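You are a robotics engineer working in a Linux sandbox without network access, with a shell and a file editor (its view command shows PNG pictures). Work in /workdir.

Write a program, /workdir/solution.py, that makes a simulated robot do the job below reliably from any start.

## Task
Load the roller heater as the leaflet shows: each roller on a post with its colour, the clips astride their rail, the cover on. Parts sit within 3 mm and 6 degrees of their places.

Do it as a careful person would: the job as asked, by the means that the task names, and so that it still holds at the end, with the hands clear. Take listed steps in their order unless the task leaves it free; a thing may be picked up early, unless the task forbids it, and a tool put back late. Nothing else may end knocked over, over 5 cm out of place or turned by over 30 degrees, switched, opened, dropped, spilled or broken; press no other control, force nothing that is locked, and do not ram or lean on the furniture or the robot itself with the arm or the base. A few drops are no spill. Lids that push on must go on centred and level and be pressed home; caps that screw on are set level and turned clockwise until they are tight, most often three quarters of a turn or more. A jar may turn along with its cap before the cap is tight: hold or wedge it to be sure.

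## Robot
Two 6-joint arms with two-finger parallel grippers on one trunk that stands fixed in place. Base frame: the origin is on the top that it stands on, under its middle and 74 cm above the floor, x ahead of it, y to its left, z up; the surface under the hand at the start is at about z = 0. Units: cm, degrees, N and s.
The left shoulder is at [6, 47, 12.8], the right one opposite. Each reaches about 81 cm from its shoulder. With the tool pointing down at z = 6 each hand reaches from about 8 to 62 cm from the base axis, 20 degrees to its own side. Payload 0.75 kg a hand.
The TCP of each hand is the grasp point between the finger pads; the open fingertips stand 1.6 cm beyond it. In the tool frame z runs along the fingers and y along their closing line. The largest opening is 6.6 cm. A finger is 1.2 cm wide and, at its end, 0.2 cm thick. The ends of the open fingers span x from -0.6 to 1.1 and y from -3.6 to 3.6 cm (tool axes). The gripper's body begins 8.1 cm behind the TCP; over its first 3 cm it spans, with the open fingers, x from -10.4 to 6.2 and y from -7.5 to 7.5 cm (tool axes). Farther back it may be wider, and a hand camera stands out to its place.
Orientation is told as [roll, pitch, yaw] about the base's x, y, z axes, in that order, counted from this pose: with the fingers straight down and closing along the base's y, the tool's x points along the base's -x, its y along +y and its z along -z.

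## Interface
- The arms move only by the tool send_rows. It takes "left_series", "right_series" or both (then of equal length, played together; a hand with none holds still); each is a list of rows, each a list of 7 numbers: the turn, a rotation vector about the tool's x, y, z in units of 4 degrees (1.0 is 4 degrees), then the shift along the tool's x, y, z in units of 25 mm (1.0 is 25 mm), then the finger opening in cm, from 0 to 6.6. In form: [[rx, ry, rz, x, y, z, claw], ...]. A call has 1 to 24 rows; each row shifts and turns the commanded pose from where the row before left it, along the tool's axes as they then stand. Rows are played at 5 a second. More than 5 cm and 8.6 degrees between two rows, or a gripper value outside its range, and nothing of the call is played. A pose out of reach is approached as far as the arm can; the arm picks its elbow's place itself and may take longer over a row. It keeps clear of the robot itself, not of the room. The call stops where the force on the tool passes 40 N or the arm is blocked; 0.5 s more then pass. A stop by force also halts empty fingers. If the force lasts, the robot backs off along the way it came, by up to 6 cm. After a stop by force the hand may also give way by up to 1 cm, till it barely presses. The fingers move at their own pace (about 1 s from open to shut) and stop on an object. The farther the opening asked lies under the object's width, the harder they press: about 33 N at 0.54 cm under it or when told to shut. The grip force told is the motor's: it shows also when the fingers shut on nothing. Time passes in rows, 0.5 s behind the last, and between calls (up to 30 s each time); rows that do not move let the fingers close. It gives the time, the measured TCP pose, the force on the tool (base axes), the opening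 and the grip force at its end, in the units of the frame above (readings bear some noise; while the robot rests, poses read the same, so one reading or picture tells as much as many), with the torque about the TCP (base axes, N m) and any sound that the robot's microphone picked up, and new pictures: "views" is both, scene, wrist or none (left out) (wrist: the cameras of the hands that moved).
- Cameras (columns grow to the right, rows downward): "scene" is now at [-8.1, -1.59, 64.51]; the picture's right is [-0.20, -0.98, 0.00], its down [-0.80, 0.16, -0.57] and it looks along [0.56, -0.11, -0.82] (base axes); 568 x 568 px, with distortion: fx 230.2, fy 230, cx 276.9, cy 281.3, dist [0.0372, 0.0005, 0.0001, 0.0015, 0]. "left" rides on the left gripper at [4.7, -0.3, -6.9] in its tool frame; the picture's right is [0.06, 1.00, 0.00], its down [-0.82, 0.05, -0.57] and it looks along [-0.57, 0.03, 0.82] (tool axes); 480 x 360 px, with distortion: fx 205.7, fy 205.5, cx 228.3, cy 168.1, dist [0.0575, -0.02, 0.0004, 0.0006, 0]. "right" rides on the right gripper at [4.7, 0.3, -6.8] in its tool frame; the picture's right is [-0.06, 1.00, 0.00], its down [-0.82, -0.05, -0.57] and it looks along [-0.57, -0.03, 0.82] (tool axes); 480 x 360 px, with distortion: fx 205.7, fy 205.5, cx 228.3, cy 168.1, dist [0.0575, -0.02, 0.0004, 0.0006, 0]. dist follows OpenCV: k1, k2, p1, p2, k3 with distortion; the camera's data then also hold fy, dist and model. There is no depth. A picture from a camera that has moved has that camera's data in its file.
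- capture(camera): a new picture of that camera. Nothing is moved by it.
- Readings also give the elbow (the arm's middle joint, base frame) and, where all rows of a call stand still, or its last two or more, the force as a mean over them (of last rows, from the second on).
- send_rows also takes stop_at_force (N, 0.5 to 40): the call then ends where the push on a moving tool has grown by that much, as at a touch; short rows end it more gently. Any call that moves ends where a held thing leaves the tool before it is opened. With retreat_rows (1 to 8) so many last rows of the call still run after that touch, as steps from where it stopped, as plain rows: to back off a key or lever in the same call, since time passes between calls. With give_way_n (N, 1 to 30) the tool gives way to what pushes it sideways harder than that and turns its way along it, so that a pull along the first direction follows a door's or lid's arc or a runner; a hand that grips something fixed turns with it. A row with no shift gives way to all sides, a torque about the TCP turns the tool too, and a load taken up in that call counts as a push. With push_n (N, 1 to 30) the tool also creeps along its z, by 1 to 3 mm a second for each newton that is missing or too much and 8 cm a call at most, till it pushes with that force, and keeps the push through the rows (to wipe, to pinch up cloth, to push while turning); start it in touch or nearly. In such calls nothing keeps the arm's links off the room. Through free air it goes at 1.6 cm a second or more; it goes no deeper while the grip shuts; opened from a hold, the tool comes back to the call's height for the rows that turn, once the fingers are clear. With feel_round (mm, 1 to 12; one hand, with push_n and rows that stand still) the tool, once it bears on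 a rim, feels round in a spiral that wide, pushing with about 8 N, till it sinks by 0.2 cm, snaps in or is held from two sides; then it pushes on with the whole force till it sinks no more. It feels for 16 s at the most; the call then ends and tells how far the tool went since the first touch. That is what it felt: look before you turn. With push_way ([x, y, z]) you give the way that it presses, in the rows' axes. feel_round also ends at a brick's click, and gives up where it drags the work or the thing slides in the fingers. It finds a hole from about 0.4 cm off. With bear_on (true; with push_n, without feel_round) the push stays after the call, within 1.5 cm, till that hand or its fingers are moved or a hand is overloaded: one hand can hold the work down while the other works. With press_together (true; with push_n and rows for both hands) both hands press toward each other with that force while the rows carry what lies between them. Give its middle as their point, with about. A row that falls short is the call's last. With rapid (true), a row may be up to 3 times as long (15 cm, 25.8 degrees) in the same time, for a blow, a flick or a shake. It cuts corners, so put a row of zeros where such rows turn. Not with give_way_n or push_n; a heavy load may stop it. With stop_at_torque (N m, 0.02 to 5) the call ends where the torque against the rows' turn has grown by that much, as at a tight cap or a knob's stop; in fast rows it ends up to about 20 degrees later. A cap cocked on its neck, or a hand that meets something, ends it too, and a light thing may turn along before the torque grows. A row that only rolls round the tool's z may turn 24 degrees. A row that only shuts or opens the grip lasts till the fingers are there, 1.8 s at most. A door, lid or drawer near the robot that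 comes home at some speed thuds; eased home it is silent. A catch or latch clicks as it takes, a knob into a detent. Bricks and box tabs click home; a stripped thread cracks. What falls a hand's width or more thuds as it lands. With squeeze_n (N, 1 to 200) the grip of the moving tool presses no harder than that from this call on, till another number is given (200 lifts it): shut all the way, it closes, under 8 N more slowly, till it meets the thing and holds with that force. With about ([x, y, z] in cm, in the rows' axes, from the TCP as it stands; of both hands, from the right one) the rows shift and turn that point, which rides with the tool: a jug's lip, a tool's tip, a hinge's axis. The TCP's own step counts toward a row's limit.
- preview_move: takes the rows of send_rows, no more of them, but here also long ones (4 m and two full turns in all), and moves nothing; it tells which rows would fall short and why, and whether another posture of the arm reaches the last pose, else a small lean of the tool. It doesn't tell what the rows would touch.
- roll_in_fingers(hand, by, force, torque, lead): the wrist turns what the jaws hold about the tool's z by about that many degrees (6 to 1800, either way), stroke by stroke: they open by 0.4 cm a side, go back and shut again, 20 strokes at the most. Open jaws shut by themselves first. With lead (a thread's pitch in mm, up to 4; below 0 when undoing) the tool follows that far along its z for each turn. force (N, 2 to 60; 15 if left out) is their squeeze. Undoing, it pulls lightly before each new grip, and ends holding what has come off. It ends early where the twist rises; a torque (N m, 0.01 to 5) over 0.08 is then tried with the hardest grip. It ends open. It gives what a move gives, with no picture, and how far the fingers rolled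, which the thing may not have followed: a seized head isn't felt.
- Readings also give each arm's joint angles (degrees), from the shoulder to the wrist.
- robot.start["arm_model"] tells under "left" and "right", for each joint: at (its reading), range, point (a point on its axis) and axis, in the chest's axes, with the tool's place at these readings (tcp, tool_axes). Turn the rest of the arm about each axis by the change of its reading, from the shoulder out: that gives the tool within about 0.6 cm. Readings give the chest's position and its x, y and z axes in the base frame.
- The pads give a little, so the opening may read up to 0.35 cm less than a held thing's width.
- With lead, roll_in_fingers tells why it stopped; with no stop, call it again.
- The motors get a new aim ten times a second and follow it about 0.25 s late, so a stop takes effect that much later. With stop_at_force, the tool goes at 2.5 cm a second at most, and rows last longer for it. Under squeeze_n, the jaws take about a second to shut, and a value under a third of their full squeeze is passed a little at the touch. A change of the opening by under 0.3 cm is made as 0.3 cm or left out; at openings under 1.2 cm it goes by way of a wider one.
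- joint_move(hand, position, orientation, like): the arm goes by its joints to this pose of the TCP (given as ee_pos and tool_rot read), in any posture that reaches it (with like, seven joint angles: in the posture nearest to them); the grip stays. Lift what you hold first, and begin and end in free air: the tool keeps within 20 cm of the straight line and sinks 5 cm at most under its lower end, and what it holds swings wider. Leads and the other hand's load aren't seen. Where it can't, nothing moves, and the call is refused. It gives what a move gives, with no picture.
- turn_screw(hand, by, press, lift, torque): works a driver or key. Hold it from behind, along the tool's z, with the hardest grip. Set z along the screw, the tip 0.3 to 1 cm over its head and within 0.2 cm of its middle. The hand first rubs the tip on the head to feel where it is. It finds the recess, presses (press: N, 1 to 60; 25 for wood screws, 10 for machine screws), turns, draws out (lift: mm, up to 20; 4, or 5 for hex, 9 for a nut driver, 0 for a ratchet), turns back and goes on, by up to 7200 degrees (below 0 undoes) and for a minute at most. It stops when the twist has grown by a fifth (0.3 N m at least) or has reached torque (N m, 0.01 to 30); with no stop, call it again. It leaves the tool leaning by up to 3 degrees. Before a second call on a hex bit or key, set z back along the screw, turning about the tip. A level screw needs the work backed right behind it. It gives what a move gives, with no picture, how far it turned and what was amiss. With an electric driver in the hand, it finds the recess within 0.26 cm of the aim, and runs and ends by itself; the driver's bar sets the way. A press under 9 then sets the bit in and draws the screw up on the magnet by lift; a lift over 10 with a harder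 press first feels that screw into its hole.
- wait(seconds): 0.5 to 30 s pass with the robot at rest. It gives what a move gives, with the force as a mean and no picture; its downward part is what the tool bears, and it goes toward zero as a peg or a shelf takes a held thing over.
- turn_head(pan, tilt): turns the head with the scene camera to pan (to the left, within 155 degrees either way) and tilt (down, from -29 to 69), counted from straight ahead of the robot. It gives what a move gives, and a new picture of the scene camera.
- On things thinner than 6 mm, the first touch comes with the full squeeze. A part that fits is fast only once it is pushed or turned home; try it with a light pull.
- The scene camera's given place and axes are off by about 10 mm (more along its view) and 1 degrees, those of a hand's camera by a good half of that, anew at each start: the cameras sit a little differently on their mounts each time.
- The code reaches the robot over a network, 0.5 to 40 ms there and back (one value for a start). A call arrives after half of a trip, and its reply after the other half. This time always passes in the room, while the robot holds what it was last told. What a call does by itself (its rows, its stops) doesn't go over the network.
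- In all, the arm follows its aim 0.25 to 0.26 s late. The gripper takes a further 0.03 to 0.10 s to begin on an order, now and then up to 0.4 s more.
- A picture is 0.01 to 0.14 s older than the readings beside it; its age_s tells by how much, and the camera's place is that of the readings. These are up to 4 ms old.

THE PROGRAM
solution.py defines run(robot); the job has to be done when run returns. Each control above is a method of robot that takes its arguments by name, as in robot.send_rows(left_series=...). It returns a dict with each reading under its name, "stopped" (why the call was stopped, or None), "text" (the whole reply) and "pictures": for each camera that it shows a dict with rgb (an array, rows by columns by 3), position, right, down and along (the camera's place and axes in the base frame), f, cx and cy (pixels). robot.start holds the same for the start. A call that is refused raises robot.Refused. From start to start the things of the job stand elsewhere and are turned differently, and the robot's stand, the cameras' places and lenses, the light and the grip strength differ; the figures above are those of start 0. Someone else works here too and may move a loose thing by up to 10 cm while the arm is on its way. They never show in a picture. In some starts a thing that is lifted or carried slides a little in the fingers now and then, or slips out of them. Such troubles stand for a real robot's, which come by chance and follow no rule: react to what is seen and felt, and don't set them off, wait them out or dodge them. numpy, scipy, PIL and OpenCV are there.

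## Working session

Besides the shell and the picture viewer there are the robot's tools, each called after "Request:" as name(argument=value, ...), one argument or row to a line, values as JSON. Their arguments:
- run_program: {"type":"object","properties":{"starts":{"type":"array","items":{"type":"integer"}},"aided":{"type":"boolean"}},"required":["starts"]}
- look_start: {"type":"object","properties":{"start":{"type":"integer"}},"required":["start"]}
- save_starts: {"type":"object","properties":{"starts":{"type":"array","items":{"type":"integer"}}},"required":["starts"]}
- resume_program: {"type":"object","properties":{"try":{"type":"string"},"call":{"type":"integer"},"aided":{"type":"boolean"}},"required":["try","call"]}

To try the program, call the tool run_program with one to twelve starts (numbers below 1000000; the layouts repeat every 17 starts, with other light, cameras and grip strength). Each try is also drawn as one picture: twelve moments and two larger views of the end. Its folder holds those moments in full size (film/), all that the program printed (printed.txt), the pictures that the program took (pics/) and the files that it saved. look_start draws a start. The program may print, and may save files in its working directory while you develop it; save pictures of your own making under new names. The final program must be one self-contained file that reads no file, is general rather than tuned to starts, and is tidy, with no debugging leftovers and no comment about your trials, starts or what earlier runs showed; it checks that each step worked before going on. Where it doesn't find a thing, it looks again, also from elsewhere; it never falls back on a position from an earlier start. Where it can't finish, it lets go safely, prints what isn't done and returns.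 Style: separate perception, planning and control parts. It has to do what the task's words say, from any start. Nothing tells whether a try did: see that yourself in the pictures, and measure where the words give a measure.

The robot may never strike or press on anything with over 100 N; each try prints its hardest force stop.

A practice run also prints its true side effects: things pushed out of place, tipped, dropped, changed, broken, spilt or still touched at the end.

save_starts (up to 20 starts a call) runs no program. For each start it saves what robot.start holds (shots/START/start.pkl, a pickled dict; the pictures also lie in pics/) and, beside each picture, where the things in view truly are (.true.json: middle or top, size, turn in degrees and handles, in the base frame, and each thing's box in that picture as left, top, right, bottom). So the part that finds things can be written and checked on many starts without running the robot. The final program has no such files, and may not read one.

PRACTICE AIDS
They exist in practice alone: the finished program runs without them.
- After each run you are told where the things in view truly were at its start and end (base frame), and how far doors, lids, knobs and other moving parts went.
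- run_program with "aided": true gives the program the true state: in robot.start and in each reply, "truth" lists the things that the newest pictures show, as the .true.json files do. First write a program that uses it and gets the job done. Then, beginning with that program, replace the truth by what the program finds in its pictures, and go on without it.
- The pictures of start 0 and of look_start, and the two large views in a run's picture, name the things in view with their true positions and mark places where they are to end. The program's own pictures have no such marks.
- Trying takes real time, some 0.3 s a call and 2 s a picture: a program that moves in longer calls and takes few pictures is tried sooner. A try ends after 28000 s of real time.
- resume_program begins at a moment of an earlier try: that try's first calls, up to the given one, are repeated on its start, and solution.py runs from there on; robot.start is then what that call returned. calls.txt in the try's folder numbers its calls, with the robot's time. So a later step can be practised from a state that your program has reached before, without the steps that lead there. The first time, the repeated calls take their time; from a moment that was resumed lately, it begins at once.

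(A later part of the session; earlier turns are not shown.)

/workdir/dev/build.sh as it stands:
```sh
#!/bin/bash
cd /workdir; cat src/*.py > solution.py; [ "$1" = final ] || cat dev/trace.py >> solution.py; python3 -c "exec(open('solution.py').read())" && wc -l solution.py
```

```bash
cd /workdir && sed -n 1,260p src/90_job.py
```

```text
FINGERTIP = np.array([0.3, 0.0, 1.75])
MOST_REPAIRS = 7  # how often a part that doesn't sit home is set right
DECK_POINTS = np.array(list(itertools.product(np.arange(-13, 13.1, 0.5), np.arange(-7, 7.1, 0.5), [DECK_TOP])))


class Scout:
    """Moves the cameras about to find the heater and the parts, one hand over the table at a time."""

    def __init__(self, robot, table):
        self.robot, self.table, self.out = robot, table, set(HANDS)
        self.arms = {hand: Arm(robot, hand) for hand in HANDS}
        self.models = {hand: arm.model for hand, arm in self.arms.items()}
        self.calibrated, self.heater_lost = False, False

    def park(self, hand):
        arm = self.arms[hand]
        arm.rise(CARRY, FINGERTIP)
        arm.travel(tool_pose((24, 45 * SIDE[hand], 26)))
        self.out.discard(hand)

    def park_both(self):
        for hand in sorted(self.out):
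            self.park(hand)

    def take_turn(self, hand):
        for other in self.out - {hand}:
            self.park(other)
        self.out.add(hand)
        return self.arms[hand]

    def look(self, arm):
        view = arm.look()
        if self.calibrated:
            self.table.bare += wood_votes(view, CELLS)
        return view

    def look_from(self, hand, tool):
        arm = self.take_turn(hand)
        arm.opening = FULLY_OPEN
        arm.travel(tool)
        return self.look(arm)

    # ---- The heater ----

    def locate_heater(self):
        """Find the heater with the head's camera, the hands out of the way."""
        self.park_both()
        for pan, tilt in ((0, 58), (-20, 52), (20, 52), (0, 45)):
            picture = self.robot.turn_head(pan=pan, tilt=tilt)["pictures"]["scene"]
            fit = find_heater(View(picture, read_camera_pose(picture), SCENE_DOUBT), self.table.loaded)
            if fit:
                self.table.heater = on_table(fit.pose)
                return
        raise Setback("the heater is not to be seen")

    def regain_heater(self):
        """Find the heater with the head's camera, then closely with that of an empty hand."""
        self.locate_heater()
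        table = self.table
        for hand in (hand for hand in HANDS if not table.hold or hand != table.hold.hand):
            for tool in heater_vantages(self.models[hand], table.heater, 3):
                fit = find_heater(self.look_from(hand, tool), table.loaded, table.heater, 5, 15)
                if fit:
                    table.heater, self.heater_lost = on_table(fit.pose), False
                    return
        raise Setback("the hands' cameras did not find the heater")

    def calibrate(self):
        """Learn where the cameras sit and how far the joints' readings are off, from views of the heater."""
        table, sightings = self.table, []
        self.locate_heater()
        for hand, arm in self.arms.items():
            arm.model.reset()
            arm.goal = arm.tool
            arm.settle()
            if not arm.model.fit_mount(self.robot.start["pictures"][hand], self.robot.start[hand + "_gripper_width"]):
                arm.model.fit_mount(arm.picture(), arm.width)
        for hand in HANDS:
            for tool in heater_vantages(self.models[hand], table.heater, 6):
                fit = find_heater_askew(self.look_from(hand, tool), table.loaded, table.heater)
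                if fit:
                    sightings.append((hand, self.arms[hand].q, fit))
        if min(sum(hand == sighting[0] for sighting in sightings) for hand in HANDS) < 4:
            raise Setback("the hands' cameras did not find the heater")
        table.heater, misses = calibrate(self.models, sightings, table.heater)
        for arm in self.arms.values():
            arm.goal, arm.model.doubt = arm.tool, CAMERA_DOUBT
        if misses.max() > 5:
            raise Setback("the views of the heater disagree")
        self.calibrated = True

    def sight_heater(self, view, loaded):
        """Make sure that the heater still is where it was. Returns its pose as this view has it."""
        table, was = self.table, self.table.heater
        fit = fit_heater(view, loaded, was) or find_heater(view, loaded, was, 12, 35)
        if not fit:
            self.heater_lost = True
            raise Setback("the heater is not where it was")
        table.heater = on_table(fit.pose)
        if apart(table.heater, was) > 1.5:
            raise Setback("the heater has moved")
        return fit.pose

    # ---- The parts ----

    def note_standing(self, view):
        table = self.table
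        for kind in table.missing():
            for place, doubt in find_standing(view.without(kind.stuff, table.things()), kind):
                if not table.on_heater(place[:3, 3]):
                    table.note(Part(kind, place, doubt))

    def examine(self, kind, point):
        """Look from several sides for a part that lies any way up near a point. Returns the views."""
        views = [self.look_from(hand, tool) for hand, tool in stations_round(self.models, point)]
        things = self.table.things(self.table.loose)
        place = find_fallen([view.without(kind.stuff, things) for view in views], kind, point, things)
        if place is not None:
            self.table.note(Part(kind, place))
        for view in views:
            self.note_standing(view)
        return views

    def best_lead(self, views, examined):
        """The (kind, point) at which most views show a missing part's colour that nothing known explains."""
        table, leads = self.table, []
        for kind, view in itertools.product(table.missing(), views):
            view = view.without(kind.stuff, table.things(table.loose))
            leads += [(kind, point) for floor in (FOOT, AMONG_POSTS) for point in find_stains(view, kind, floor)
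                      if table.on_heater(point) == (floor == AMONG_POSTS)
                      and all(np.linalg.norm(point - other) > 2.5 for other in examined)]
        return max(leads, key=lambda lead: sum(np.linalg.norm(lead[1] - point) < 3 for _, point in leads), default=None)

    def survey(self):
        """Look over the table, first where a part was lost, until every part that is still needed is known."""
        table, examined = self.table, []
        lost, table.lost = table.lost, None
        views = self.examine(*lost) if lost else []
        for stations in ([], *survey_rounds(self.models)):
            for hand, tool in stations:
                if table.missing():
                    views.append(self.look_from(hand, tool))
                    self.note_standing(views[-1])
            for _ in range(3):
                lead = self.best_lead(views[-8:], examined)
                if lead:
                    examined.append(lead[1])
                    self.examine(*lead)

    def sight_part(self, arm, part, radius, swing):
        """Look at a loose part again and make sure that it still is where it was."""
        view, was = self.look(arm), part.place
        fit = find_part(view, part.kind, was, radius, swing, self.table.things())
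        if not fit:
            self.table.lose(part.kind, was)
            self.note_standing(view)
            raise Setback(f"a {part.kind.name} is not where it was")
        part.seen_at(right_way_up([view], part.kind, fit.pose, 0.6))
        change = inverse(was) @ part.place
        if apart(part.place, was) > 1.0 or change[2, 2] < 0.9 or not part.kind.round and abs(change[0, 0]) < 0.8:
            if fit.score < 0.85:  # a fallen part can look much like a standing one from one side
                self.table.lose(part.kind, part.place)
            raise Setback(f"a {part.kind.name} has moved")

    def sight_hold(self, arm, hold):
        """Look at the part in the hand. Returns the view with that part masked, or None if it isn't recognised."""
        view, was, kind = self.look(arm), hold.grasp, hold.kind
        if arm.width < 0.4:
            raise Setback(f"the {kind.name} has slipped out of the hand")
        fit = find_held(view, kind, arm.tool, was, self.table.things())
        if not fit or abs(arm.width - was.width) > 0.4:
            hold.held_by(was._replace(makeshift=True))
            return None
        hold.held_by(was._replace(tool=inverse(fit.pose) @ arm.tool))
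        if differ(hold.grasp.tool, was.tool, 0.8, 8):
            raise Setback(f"the {kind.name} has shifted in the hand")
        view.mask(apply(fit.pose, kind.shape.points[kind.shape.stuff != CLEAR]), convex=True)
        return view

    def sight_seated(self, view, move, heater=None):
        """The part's pose and the camera's place in the frame of its seat, or None if it isn't to be seen there.

        The heater's pose serves where the view doesn't show the heater well.
        """
        table, kind, loaded = self.table, move.part.kind, self.table.loaded | {move.slot}
        if kind is not COVER:
            fit = fit_heater(view, loaded, table.heater) or find_heater(view, loaded, table.heater, 2, 5)
            heater = fit.pose if fit else heater
        if heater is None:
            return None
        seat = heater @ move.place
        fit = find_seated(view, kind, seat, [(heater_shape(table.loaded), heater)])
        return fit and (inverse(seat) @ fit.pose, apply(inverse(seat), view.eye))

    def sight_from_above(self, move):
        """Look at a seat from where the hand has let go of its part, or else from along the fingers' line."""
        table, arm = self.table, self.take_turn(move.hand)
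        tool = table.heater @ move.place @ move.grasp.tool
        if apart(arm.tool, tool) < 2 and arm.opening > move.grasp.width:
            sighting = self.sight_seated(self.look(arm), move, table.heater)
            if sighting:
                return sighting
        arm.opening = move.grasp.width + RELEASE_MARGIN
        arm.travel(drawn_back(tool, 7.5), move.grasp.pinch)
        view = self.look(arm)
        sighting = self.sight_seated(view, move, table.heater)
        if not sighting and move.part.kind is not COVER:
            self.sight_heater(view, table.loaded)
        return sighting

    def sight_from_aside(self, move):
        """Look across the rail, from where a clip's height and lean show best."""
        for hand, tool in side_stations(self.models, self.table, move.slot, move.hand):
            sighting = self.sight_seated(self.look_from(hand, tool), move)
            if sighting:
                return [sighting]
        return []


class Job:
    """Moves the parts one by one, and takes stock after every step.

    unchecked   the move whose part may be on its seat but has not been seen there yet
    felt        how high over its seat that part was felt to stop
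    attempt     the tool pose that the present step is meant to reach
    faults      what is amiss with parts that could not be set right, by slot
    nudges      how far along the rail, away from the camera, a clip's aim is moved after failed tries, by slot
    """

    def __init__(self, robot):
        self.table, self.troubles = Table(), (Setback, robot.Refused, ValueError)
        self.scout = Scout(robot, self.table)
        self.planner = Planner(self.scout.models, self.table)
        self.unchecked, self.felt, self.attempt = None, None, None
        self.repairs, self.faults, self.nudges = Counter(), {}, Counter()

    # ---- Picking ----

    def grip(self, arm, kind, grasp, place):
        """Come down on a part and close the fingers on it."""
        if arm.lower(place @ grasp.tool, grasp.pinch, way_up=way_up(place @ grasp.tool)) > 0.6:
            raise Setback(f"the fingers did not get down to the {kind.name}")
        arm.set_fingers(0.0)
        if abs(arm.width - grasp.width) > 0.4:
            raise Setback(f"the fingers missed the {kind.name}")
        self.table.hold, self.table.lost = Hold(kind, arm.hand, grasp, place), None

    def lift(self, arm, hold):
        place = arm.tool @ hold.place
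        arm.rise(aloft(hold.kind, place)[2, 3], hold.foot)

    def pick(self, arm, move):
        part, grasp, kind = move.part, move.grasp, move.part.kind
        tool = self.attempt = part.place @ move.pick_turn @ grasp.tool
        over = kind.span(part.place)[1] + 1.0 - apply(tool, FINGERTIP)[2]
        rise = max(CARRY + 1 - apply(tool, FINGERTIP)[2], over + 2)
        arm.opening = min(grasp.width + PICK_MARGIN, FULLY_OPEN)
        if tilt_of(tool) > 150:
            arm.travel(roomy(arm.hand, drawn_back(tool, rise)), grasp.pinch)
            self.scout.sight_part(arm, part, 2.0, 12)
```

```bash
cd /workdir && sed -n 260,510p src/90_job.py; cat dev/trace.py
```

```text
            self.scout.sight_part(arm, part, 2.0, 12)
        hover = shifted(part.place @ move.pick_turn @ grasp.tool, over * way_up(tool))
        arm.travel(shifted(hover, (rise - over) * Z), grasp.pinch)
        arm.lower(hover, grasp.pinch, within=0.4)
        self.scout.sight_part(arm, part, 1.2, 0)
        self.table.lose(kind, part.place)
        self.grip(arm, kind, grasp, part.place @ move.pick_turn)
        if kind is CLIP and self.table.on_heater(part.middle):
            self.draw_off(arm, self.table.hold)
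        else:
            self.lift(arm, self.table.hold)

    # ---- Placing ----

    def let_go(self, arm, margin):
        self.table.hold = None
        arm.set_fingers(arm.width + margin)
        arm.rise(max(CARRY + 1, apply(arm.tool, FINGERTIP)[2] + 4.5), FINGERTIP)

    def put_down(self, arm, hold, place):
        """Put the held part down on the table."""
        self.attempt = place @ hold.grasp.tool
        arm.travel(aloft(hold.kind, place) @ hold.grasp.tool, hold.foot)
        self.scout.sight_hold(arm, hold)
        arm.lower(shifted(place, 0.6 * Z) @ hold.grasp.tool, hold.foot)
        height = arm.press(shifted(place, -0.6 * Z) @ hold.grasp.tool, hold.foot, 4) - 0.6
        arm.relax()
        if height > (1.0 if place is hold.origin else 0.45):
            self.table.rule_out(place[:3, 3])
            raise Setback(f"something is in the way where the {hold.kind.name} is to be put down")
        self.table.note(Part(hold.kind, arm.tool @ hold.place))
        self.let_go(arm, PICK_MARGIN)

    def aim(self, arm, hold, place):
        """Look at the held part and at the heater. Returns the tool's pose with the part in that place."""
        view = self.scout.sight_hold(arm, hold)
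        if not view:
            raise Setback(f"the {hold.kind.name} is not in the hand as it should be")
        if hold.kind is COVER:
            view.unveil(apply(self.table.heater, DECK_POINTS))
        return self.scout.sight_heater(view, self.table.loaded) @ place @ hold.grasp.tool

    def come_over(self, arm, hold, place):
        """Bring the held part down to a look's distance over its post, rail or deck. Returns the aim from there."""
        home = self.aim(arm, hold, place)
        if hold.kind is CLIP:
            arm.lock(shifted(home, 1.3 * Z), hold.foot)
        arm.lower(shifted(home, (hold.kind.entry + 1.1) * Z), hold.foot, within=0.4)
        return self.aim(arm, hold, place)

    def touch_down(self, arm, hold, home):
        """Go down the rest of the way. A clip stays where its teeth first meet the rail, so it needs the most care."""
        if hold.kind is CLIP:
            arm.lock(arm.tool, hold.foot)
            arm.creep(shifted(home, (CLIP.entry - 0.25) * Z), hold.foot)
        else:
            for height in (0.6, 0.25):
                arm.lower(shifted(home, (hold.kind.entry + height) * Z), hold.foot, within=0.25)

    def enter(self, arm, hold, place):
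        """Bring the held part from above onto its post, rail or deck. Returns the tool's pose with the part home."""
        kind = hold.kind
        for _ in range(4):
            home = self.come_over(arm, hold, place)
            if np.linalg.norm(arm.miss(home, hold.foot)[:2]) < 0.3:
                self.touch_down(arm, hold, home)
                if self.press_to(arm, home, max(kind.entry - 0.9, 0.1), kind.resistance) < 0.35:
                    return home
                arm.relax()
            arm.rise(place[2, 3] + kind.entry + 3, hold.foot)
        raise Setback(f"the {kind.name} does not go into its place")

    def press_to(self, arm, home, height, force):
        """Press the held part down to that height over its seat. Returns the height left."""
        return arm.press(shifted(home, height * Z), self.table.hold.foot, min(force, FIRM))

    def press_home(self, arm, hold, home, extra):
        """Press the held part down until it takes that much more force than it took to slide, and let go."""
        if hold.kind is CLIP:  # it slides in the fingers until their tips bear on its shoulders
            home = shifted(home, (CLIP_SHOULDER - apply(hold.grasp.tool, [TIP_NEAR, TIP_FAR])[:, 2].min()) * Z)
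        self.press_to(arm, home, 0.12, FIRM)
        pressed = self.press_to(arm, home, -0.8, max(arm.pushes) + extra) - 0.8
        arm.relax()
        self.felt = min(pressed, -arm.miss(home, hold.foot)[2])
        self.let_go(arm, RELEASE_MARGIN)

    def seat(self, arm, hold, move):
        seat = self.table.heater @ move.place
        self.attempt = seat @ hold.grasp.tool
        arm.travel(aloft(hold.kind, seat) @ hold.grasp.tool, hold.foot)
        self.unchecked, self.felt = move, None
        aside = overshoot(move.grasp) + self.nudges[move.slot] if hold.kind is CLIP else 0.0
        self.press_home(arm, hold, self.enter(arm, hold, move.place @ upright(0, aside)), hold.kind.press)

    def draw_off(self, arm, hold):
        """Take the held clip off the rail again: once its teeth stand on a divider, no push brings it home.

        That swivels it in the fingers, so it has to be put down and gripped anew before it goes back on.
        """
        start, self.felt = arm.tool, None
        hold.held_by(hold.grasp._replace(makeshift=True))
        clear = shifted(start, (DECK_TOP + CLIP.entry + 0.8 - apply(start, hold.foot)[2]) * Z)
        if arm.rock_up(clear, hold.foot, self.table.heater[:3, 0]) > 0.2:
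            arm.press(start, hold.foot, 6)
            arm.relax()
            raise Setback("the clip does not come off its rail")
        self.unchecked = None
        self.lift(arm, hold)

    def check_seated(self, move):
        """See that the part that was put in last sits home, and set it right if it doesn't."""
        table, kind, sighting = self.table, move.part.kind, self.scout.sight_from_above(move)
        if not sighting:
            self.unchecked = None
            table.lose(kind, table.heater @ move.place)
            raise Setback(f"the {kind.name} is not on its seat")
        sits = merged(kind, [sighting, *(self.scout.sight_from_aside(move) if kind is CLIP else [])], self.felt)
        self.faults.pop(move.slot, None)
        height = max(sits[2, 3], (self.felt or 0) - 0.12)
        if height > kind.proud or tilt_of(sits) > kind.lean:
            self.faults[move.slot] = f"is {height:.1f} cm high and tilted by {tilt_of(sits):.0f} degrees"
        if move.slot not in self.faults or self.repairs[move.slot] == MOST_REPAIRS:
            table.loaded, self.unchecked = table.loaded | {move.slot}, None
        else:
            self.repairs[move.slot] += 1
            self.repair(move, sits)

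    def repair(self, move, sits):
        """Press a roller home again; take a clip or the cover off, to be put on anew."""
        table, kind, arm = self.table, move.part.kind, self.scout.take_turn(move.hand)
        seat = table.heater @ move.place
        if kind is COVER:
            table.loose, self.unchecked = [Part(kind, seat @ sits)], None
            return
        place = seat @ upright(*apply(sits, kind.shape.middle) - kind.shape.middle)
        arm.opening = move.grasp.width + RELEASE_MARGIN
        arm.travel(shifted(place @ move.grasp.tool, 5.5 * Z), move.grasp.pinch)
        self.grip(arm, kind, move.grasp, place)
        if kind is CLIP:
            self.draw_off(arm, table.hold)
            self.nudges[move.slot] -= np.clip(2 * (sits[1, 3] - 0.06), -0.07, 0.07)
        else:
            self.press_home(arm, table.hold, seat @ move.grasp.tool, 2 * kind.press)

    # ---- The whole job ----

    def engaged(self, arm, hold):
        """Whether the held part is on its post or rail already."""
        if not self.unchecked:
            return False
        x, y, z = apply(inverse(self.table.heater @ self.unchecked.place) @ arm.tool, hold.foot)
        return np.hypot(x, y) < 1.0 and z < hold.kind.entry - 0.55

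    def recover(self):
        """Find out whether a hand still holds its part, and bring the hands up to where they can move freely."""
        for hand in sorted(self.scout.out):
            arm, hold = self.scout.arms[hand], self.table.hold
            if hold and hold.hand == hand:
                arm.set_fingers(0.0)
                if arm.width < 0.4:
                    self.table.lose(hold.kind, arm.tool @ hold.place, 15)
                elif not self.engaged(arm, hold):
                    self.unchecked = None
                    self.lift(arm, hold)
                    arm.settle()
                    continue
            if arm.opening == 0:
                self.let_go(arm, RELEASE_MARGIN)
            arm.rise(CARRY + 1, FINGERTIP)
            arm.settle()

    def move_a_part(self):
        """Pick up the next part, or place the one that is held."""
        table, move = self.table, self.planner.next_move()
        if not move and not table.hold:
            table.loose = []
            raise Setback("no hand can bring the next part to its place")
        arm = self.scout.take_turn(move.hand if move else table.hold.hand)
        if not table.hold:
            self.pick(arm, move)
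        elif move and move.slot is not None:
            self.seat(arm, table.hold, move)
        else:
            self.put_down(arm, table.hold, move.place if move else table.hold.origin)

    def advance(self):
        """Take the next step."""
        table, scout = self.table, self.scout
        if not scout.calibrated:
            scout.calibrate()
        elif scout.heater_lost:
            scout.regain_heater()
        elif self.unchecked:
            self.check_seated(self.unchecked)
        elif not table.hold and table.missing() and (table.lost or not table.candidates()):
            scout.survey()
            if not table.candidates():
                raise Setback("not found: " + ", ".join(kind.name for kind in table.missing()))
        else:
            self.move_a_part()

    def work(self):
        """Take steps until the heater is loaded or the steps lead nowhere."""
        setbacks, steps, shaken = Counter(), 0, False
        while self.table.open_slots() and steps < 50 and max(setbacks.values(), default=0) < 5:
            done, steps, self.attempt = len(self.table.loaded), steps + 1, None
            try:
                if shaken:
                    self.recover()
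                    shaken = False
                self.advance()
            except self.troubles as setback:
                print(setback)
                setbacks[str(setback)] += 1
                self.table.mishaps += [] if self.attempt is None else [self.attempt]
                shaken = True
            if len(self.table.loaded) > done:
                setbacks, steps = Counter(), 0

    def wind_up(self):
        """Put down what is still held, take the hands clear, and tell what isn't done."""
        for _ in range(4):
            try:
                self.recover()
                hold = self.table.hold
                if hold:
                    self.put_down(self.scout.take_turn(hold.hand), hold, self.planner.refuge(hold))
                self.scout.park_both()
                break
            except self.troubles as setback:
                print(setback)
        for kind, count in self.table.needed().items():
            print(f"not done: {count} x {kind.name} not in place")
        for slot, fault in self.faults.items():
            print(f"not done: a {SLOTS[slot][0].name} {fault}")


def run(robot):
    job = Job(robot)
    try:
        job.work()
    finally:
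        job.wind_up()


# ---- dev tracing (not part of the final file) ----
import pickle as _pk, traceback as _tb, time as _time
_OUT = []
_CALLS = []
def _log(*a): _OUT.append('%4d ' % len(_CALLS) + ' '.join(str(x) for x in a))
def _r(v, n=2): return '[' + ' '.join('%.*f' % (n, x) for x in np.ravel(v)) + ']'
def _tw(T): x = to_twist(T); return _r(np.degrees(x[:3]), 1) + _r(x[3:])
class _Proxy:
    def __init__(s, r): s._r = r; s.start = r.start; s.Refused = r.Refused; s.last = r.start; s.truth = r.start.get('truth')
    def __getattr__(s, name):
        def call(**kw):
            try: rep = getattr(s._r, name)(**kw)
            except s.Refused as e:
                _log('REFUSED', name, e); _CALLS.append((name, kw, str(e))); raise
            _CALLS.append((name, kw, _strip(rep))); s.last = rep
            if rep.get('pictures') and rep.get('truth'): s.truth = rep['truth']
            if rep.get('stopped'): _log('STOPPED', rep['stopped'])
            return rep
        return call
def _strip(rep):
    out = {k: v for k, v in rep.items() if k not in ('arm_model',)}
    out['pictures'] = {c: {k: v for k, v in p.items() if k != 'rgb'} for c, p in (rep.get('pictures') or {}).items()}
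    return out
def _wrap(owner, name, after=None, before=None):
    f = owner[name] if isinstance(owner, dict) else getattr(owner, name, None)
    if f is None: return
    def g(*a, **k):
        if before: before(*a, **k)
        out = f(*a, **k)
        if after: after(out, *a, **k)
        return out
    if isinstance(owner, dict): owner[name] = g
    else: setattr(owner, name, g)
_FITS = []
def _fitlog(what, fit, guess):
    if fit is None: return _log('   ', what, 'NONE')
    _FITS.append((len(_CALLS), what, fit)) if globals().get('_KEEP') else None
    _log('   ', what, '%d/%d' % (fit.support, fit.expected), 's%.2f' % getattr(fit, 'score', 0), 'at', _r(fit.pose[:3, 3]), 'yaw %.1f tilt %.1f' % (yaw_of(fit.pose), tilt_of(fit.pose)),
         'd', _tw(inverse(guess) @ fit.pose) if guess is not None else '', 'sd', _r(np.sqrt(np.diag(fit.covariance)[3:])))
_depth = [0]
def _nested(name, label):
    f = globals()[name]
    def g(*a, **k):
        _depth[0] += 1
        try: out = f(*a, **k)
        finally: _depth[0] -= 1
        if not _depth[0]: label(out, *a, **k)
        return out
    globals()[name] = g
_nested('fit_part', lambda o, v, kind, guess, *a, **k: _fitlog('fit ' + kind.name, o, guess))
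_nested('find_part', lambda o, v, kind, guess, *a, **k: _fitlog('find ' + kind.name, o, guess))
_nested('find_seated', lambda o, v, kind, guess, *a, **k: _fitlog('fit ' + kind.name, o, guess))
_nested('fit_heater', lambda o, v, l, guess, *a, **k: _fitlog('fit heater', o, guess))
_nested('find_heater', lambda o, v, l, near=None, *a, **k: _fitlog('find heater', o, near))
_nested('find_standing', lambda o, v, kind: o and _log('    standing', kind.name, *[_r(T[:2, 3], 1) + '%.2f' % d for T, d in o]))
_nested('find_held', lambda o, v, kind, tool, grasp, *a: _fitlog('held ' + kind.name, o, tool @ inverse(grasp.tool)))
_nested('find_fallen', lambda o, v, kind, near, *a: _log('    fallen', kind.name, len(v), 'near', _r(near, 1), None if o is None else (_r(apply(o, kind.shape.middle)), 'z', _r(o[:3, 2]), 'x', _r(o[:3, 0]))))
_G = globals()
_wrap(_G, 'calibrate', lambda o, m, *a: _log('CALIB', _r(o[1], 1), [_r(x.offsets, 1) for x in m.values()]))
_wrap(Planner, 'next_move', lambda m, *a, **k: _log('PLAN', m and (m.hand, m.part.kind.name, 'held' if isinstance(m.part, Hold) else _r(m.part.middle, 1), 'grasp', [g is m.grasp for g in m.part.grasps].index(True), 'pitch %.0f' % (180 - tilt_of(m.grasp.tool)), 'slot', m.slot, _r(m.place[:3, 3], 1), 'tilt %.0f' % tilt_of(m.place), 'cost %.1f' % m.cost)))
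_wrap(Arm, 'follow', lambda o, s, goals, point: _log('      go', s.hand[0], _r(apply(s.tool, point)), 'miss', _r(np.degrees(to_twist(s.goal @ inverse(s.tool))[:3]), 1), _r(s.miss(s.goal, point)), 'b%.1f' % (s.bias[0, 1] + s.heading[1] * s.bias[1, 1]), 'P%.1f' % s.pushes[-1] if s.strain.any() else '', 'L' + _r((s.q - s.locked)[s.COARSE]) if s.locked is not None else '', 'F', _r(s.force, 0), 'w', s.width))
_wrap(Arm, 'lower', lambda o, s, goal, point, within=.15, **k: o < within or _log('    lowered', o, 'miss', _r(s.miss(goal, point))))
_wrap(Scout, 'sight_seated', lambda o, s, v, m, *a: _log('  SEEN', m.slot, o and _tw(o[0]) + ' eye ' + _r(unit(o[1] - m.part.kind.shape.middle), 1)))
_wrap(Job, 'check_seated', before=lambda s, m: _G.__setitem__('_SLOT', m.slot))
_wrap(_G, 'merged', lambda o, kind, sightings, felt: _log('  SITS', _SLOT, _tw(o), 'n', len(sightings), 'felt', felt and round(felt, 2)))
_wrap(Arm, 'press', lambda o, s, goal, point, f, **k: _log('    pressed to %.0f N, left %.2f' % (f, o), 'miss', _r(s.miss(goal, point)[:2]), 'push %.0f max %.0f' % (s.pushes[-1], max(s.pushes))))
_wrap(Arm, 'set_fingers', lambda o, s, op, **k: _log('    fingers', op, '->', s.width))
_wrap(Setback, '__init__', lambda o, s, m='': _log('SETBACK', m))
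for _n in ('pick', 'seat', 'put_down', 'survey', 'park', 'locate_heater', 'recover', 'examine', 'check_seated'):
    for _c in (Job, Scout): _wrap(_c, _n, before=lambda *a, _n=_n, **k: _log(' ', _n.upper()))
def print(*a): _log("PRINT", *a) if not str(a[0]).startswith("calls") else __builtins__["print"](*a) if isinstance(__builtins__, dict) else __builtins__.print(*a)
def _restore(job):
    import base64, zlib
    st = _pk.loads(zlib.decompress(base64.b64decode(_STATE)))
    for h, a in job.scout.arms.items():
        for k, v in st[h].items(): setattr(a, k, v)
        for k, v in st[h + 'm'].items(): setattr(a.model, k, v)
    t = job.table; t.heater, t.loaded, t.bare = st['heater'], st['loaded'], st['bare']
    t.loose = [Part(KINDS[k], p, d) for k, p, d in st['loose']]
    if st['hold']:
        k, h, g, o = st['hold']; t.hold = Hold(KINDS[k], h, Grasp(*g), o)
    if st.get('lost'): t.lost = KINDS[st['lost'][0]], st['lost'][1]
    job.scout.out, job.scout.calibrated = st['out'], True
def _prestart(robot):
    if '_STATE' in _G:
        robot.start = dict(robot.start); robot.start['pictures'] = {h: dict(right=X, down=Y, along=Z, position=0 * X) for h in HANDS}
        _wrap(Job, '__init__', lambda o, s, *a: _restore(s))
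_run = run
def run(robot):
    p = _Proxy(robot); t0 = _time.process_time(); _prestart(p)
    try: _run(p)
    except Exception:
        _log(_tb.format_exc()); print(_tb.format_exc()[-600:])
    finally:
        _log('END t', p.last.get('time_s'), 'cpu %.0f' % (_time.process_time() - t0))
        if not globals().get('_KEEP'):
            open('trace.txt', 'w').write('\n'.join(_OUT) + '\n')
            _pk.dump((_strip(robot.start) | {'arm_model': None}, _CALLS), open('calls.pkl', 'wb'))
            print('calls', len(_CALLS), '|', ' | '.join(l.strip()[:90] for l in _OUT if 'SETBACK' in l)[-700:])
_TRUTH = [None]
def _true_rel(job, hold, move):
    T = _TRUTH[0].truth
    if not T: return
    h = [t for t in T if 'heater' in t['name']]
    seat = job.table.heater @ move.place
    c = [t for t in T if 'clip' in t['name'] and np.hypot(*(np.array(t['centre'][:2]) - seat[:2, 3])) < 1.6]
    if h and c:
        H = upright(*h[0]['centre'][:2], 0, h[0]['yaw'])
        _log('    TRUE', 'heater', h[0]['centre'], h[0]['yaw'], 'clip', c[0]['centre'], c[0]['yaw'], 'rel', _r(apply(inverse(H @ move.place), c[0]['centre'])))
_wrap(_Proxy, '__init__', lambda o, s, r: _TRUTH.__setitem__(0, s))
_wrap(Job, 'aim', lambda o, s, arm, hold, place: hold.kind is CLIP and (_log('    AIM foot in seat', _r(-arm.miss(o, hold.foot) @ (s.table.heater @ place)[:3, :3]), 'sidestep', _r(place[:3, 3] - s.unchecked.place[:3, 3])), _true_rel(s, hold, s.unchecked)))
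_wrap(Scout, 'sight_seated', lambda o, s, v, m, *a: m.part.kind is CLIP and _true_rel(s, None, m))
```

```bash
cd /workdir && dev/build.sh && diff -r src tmp/src_v14 && echo same
```

```text
2338 solution.py
same
```

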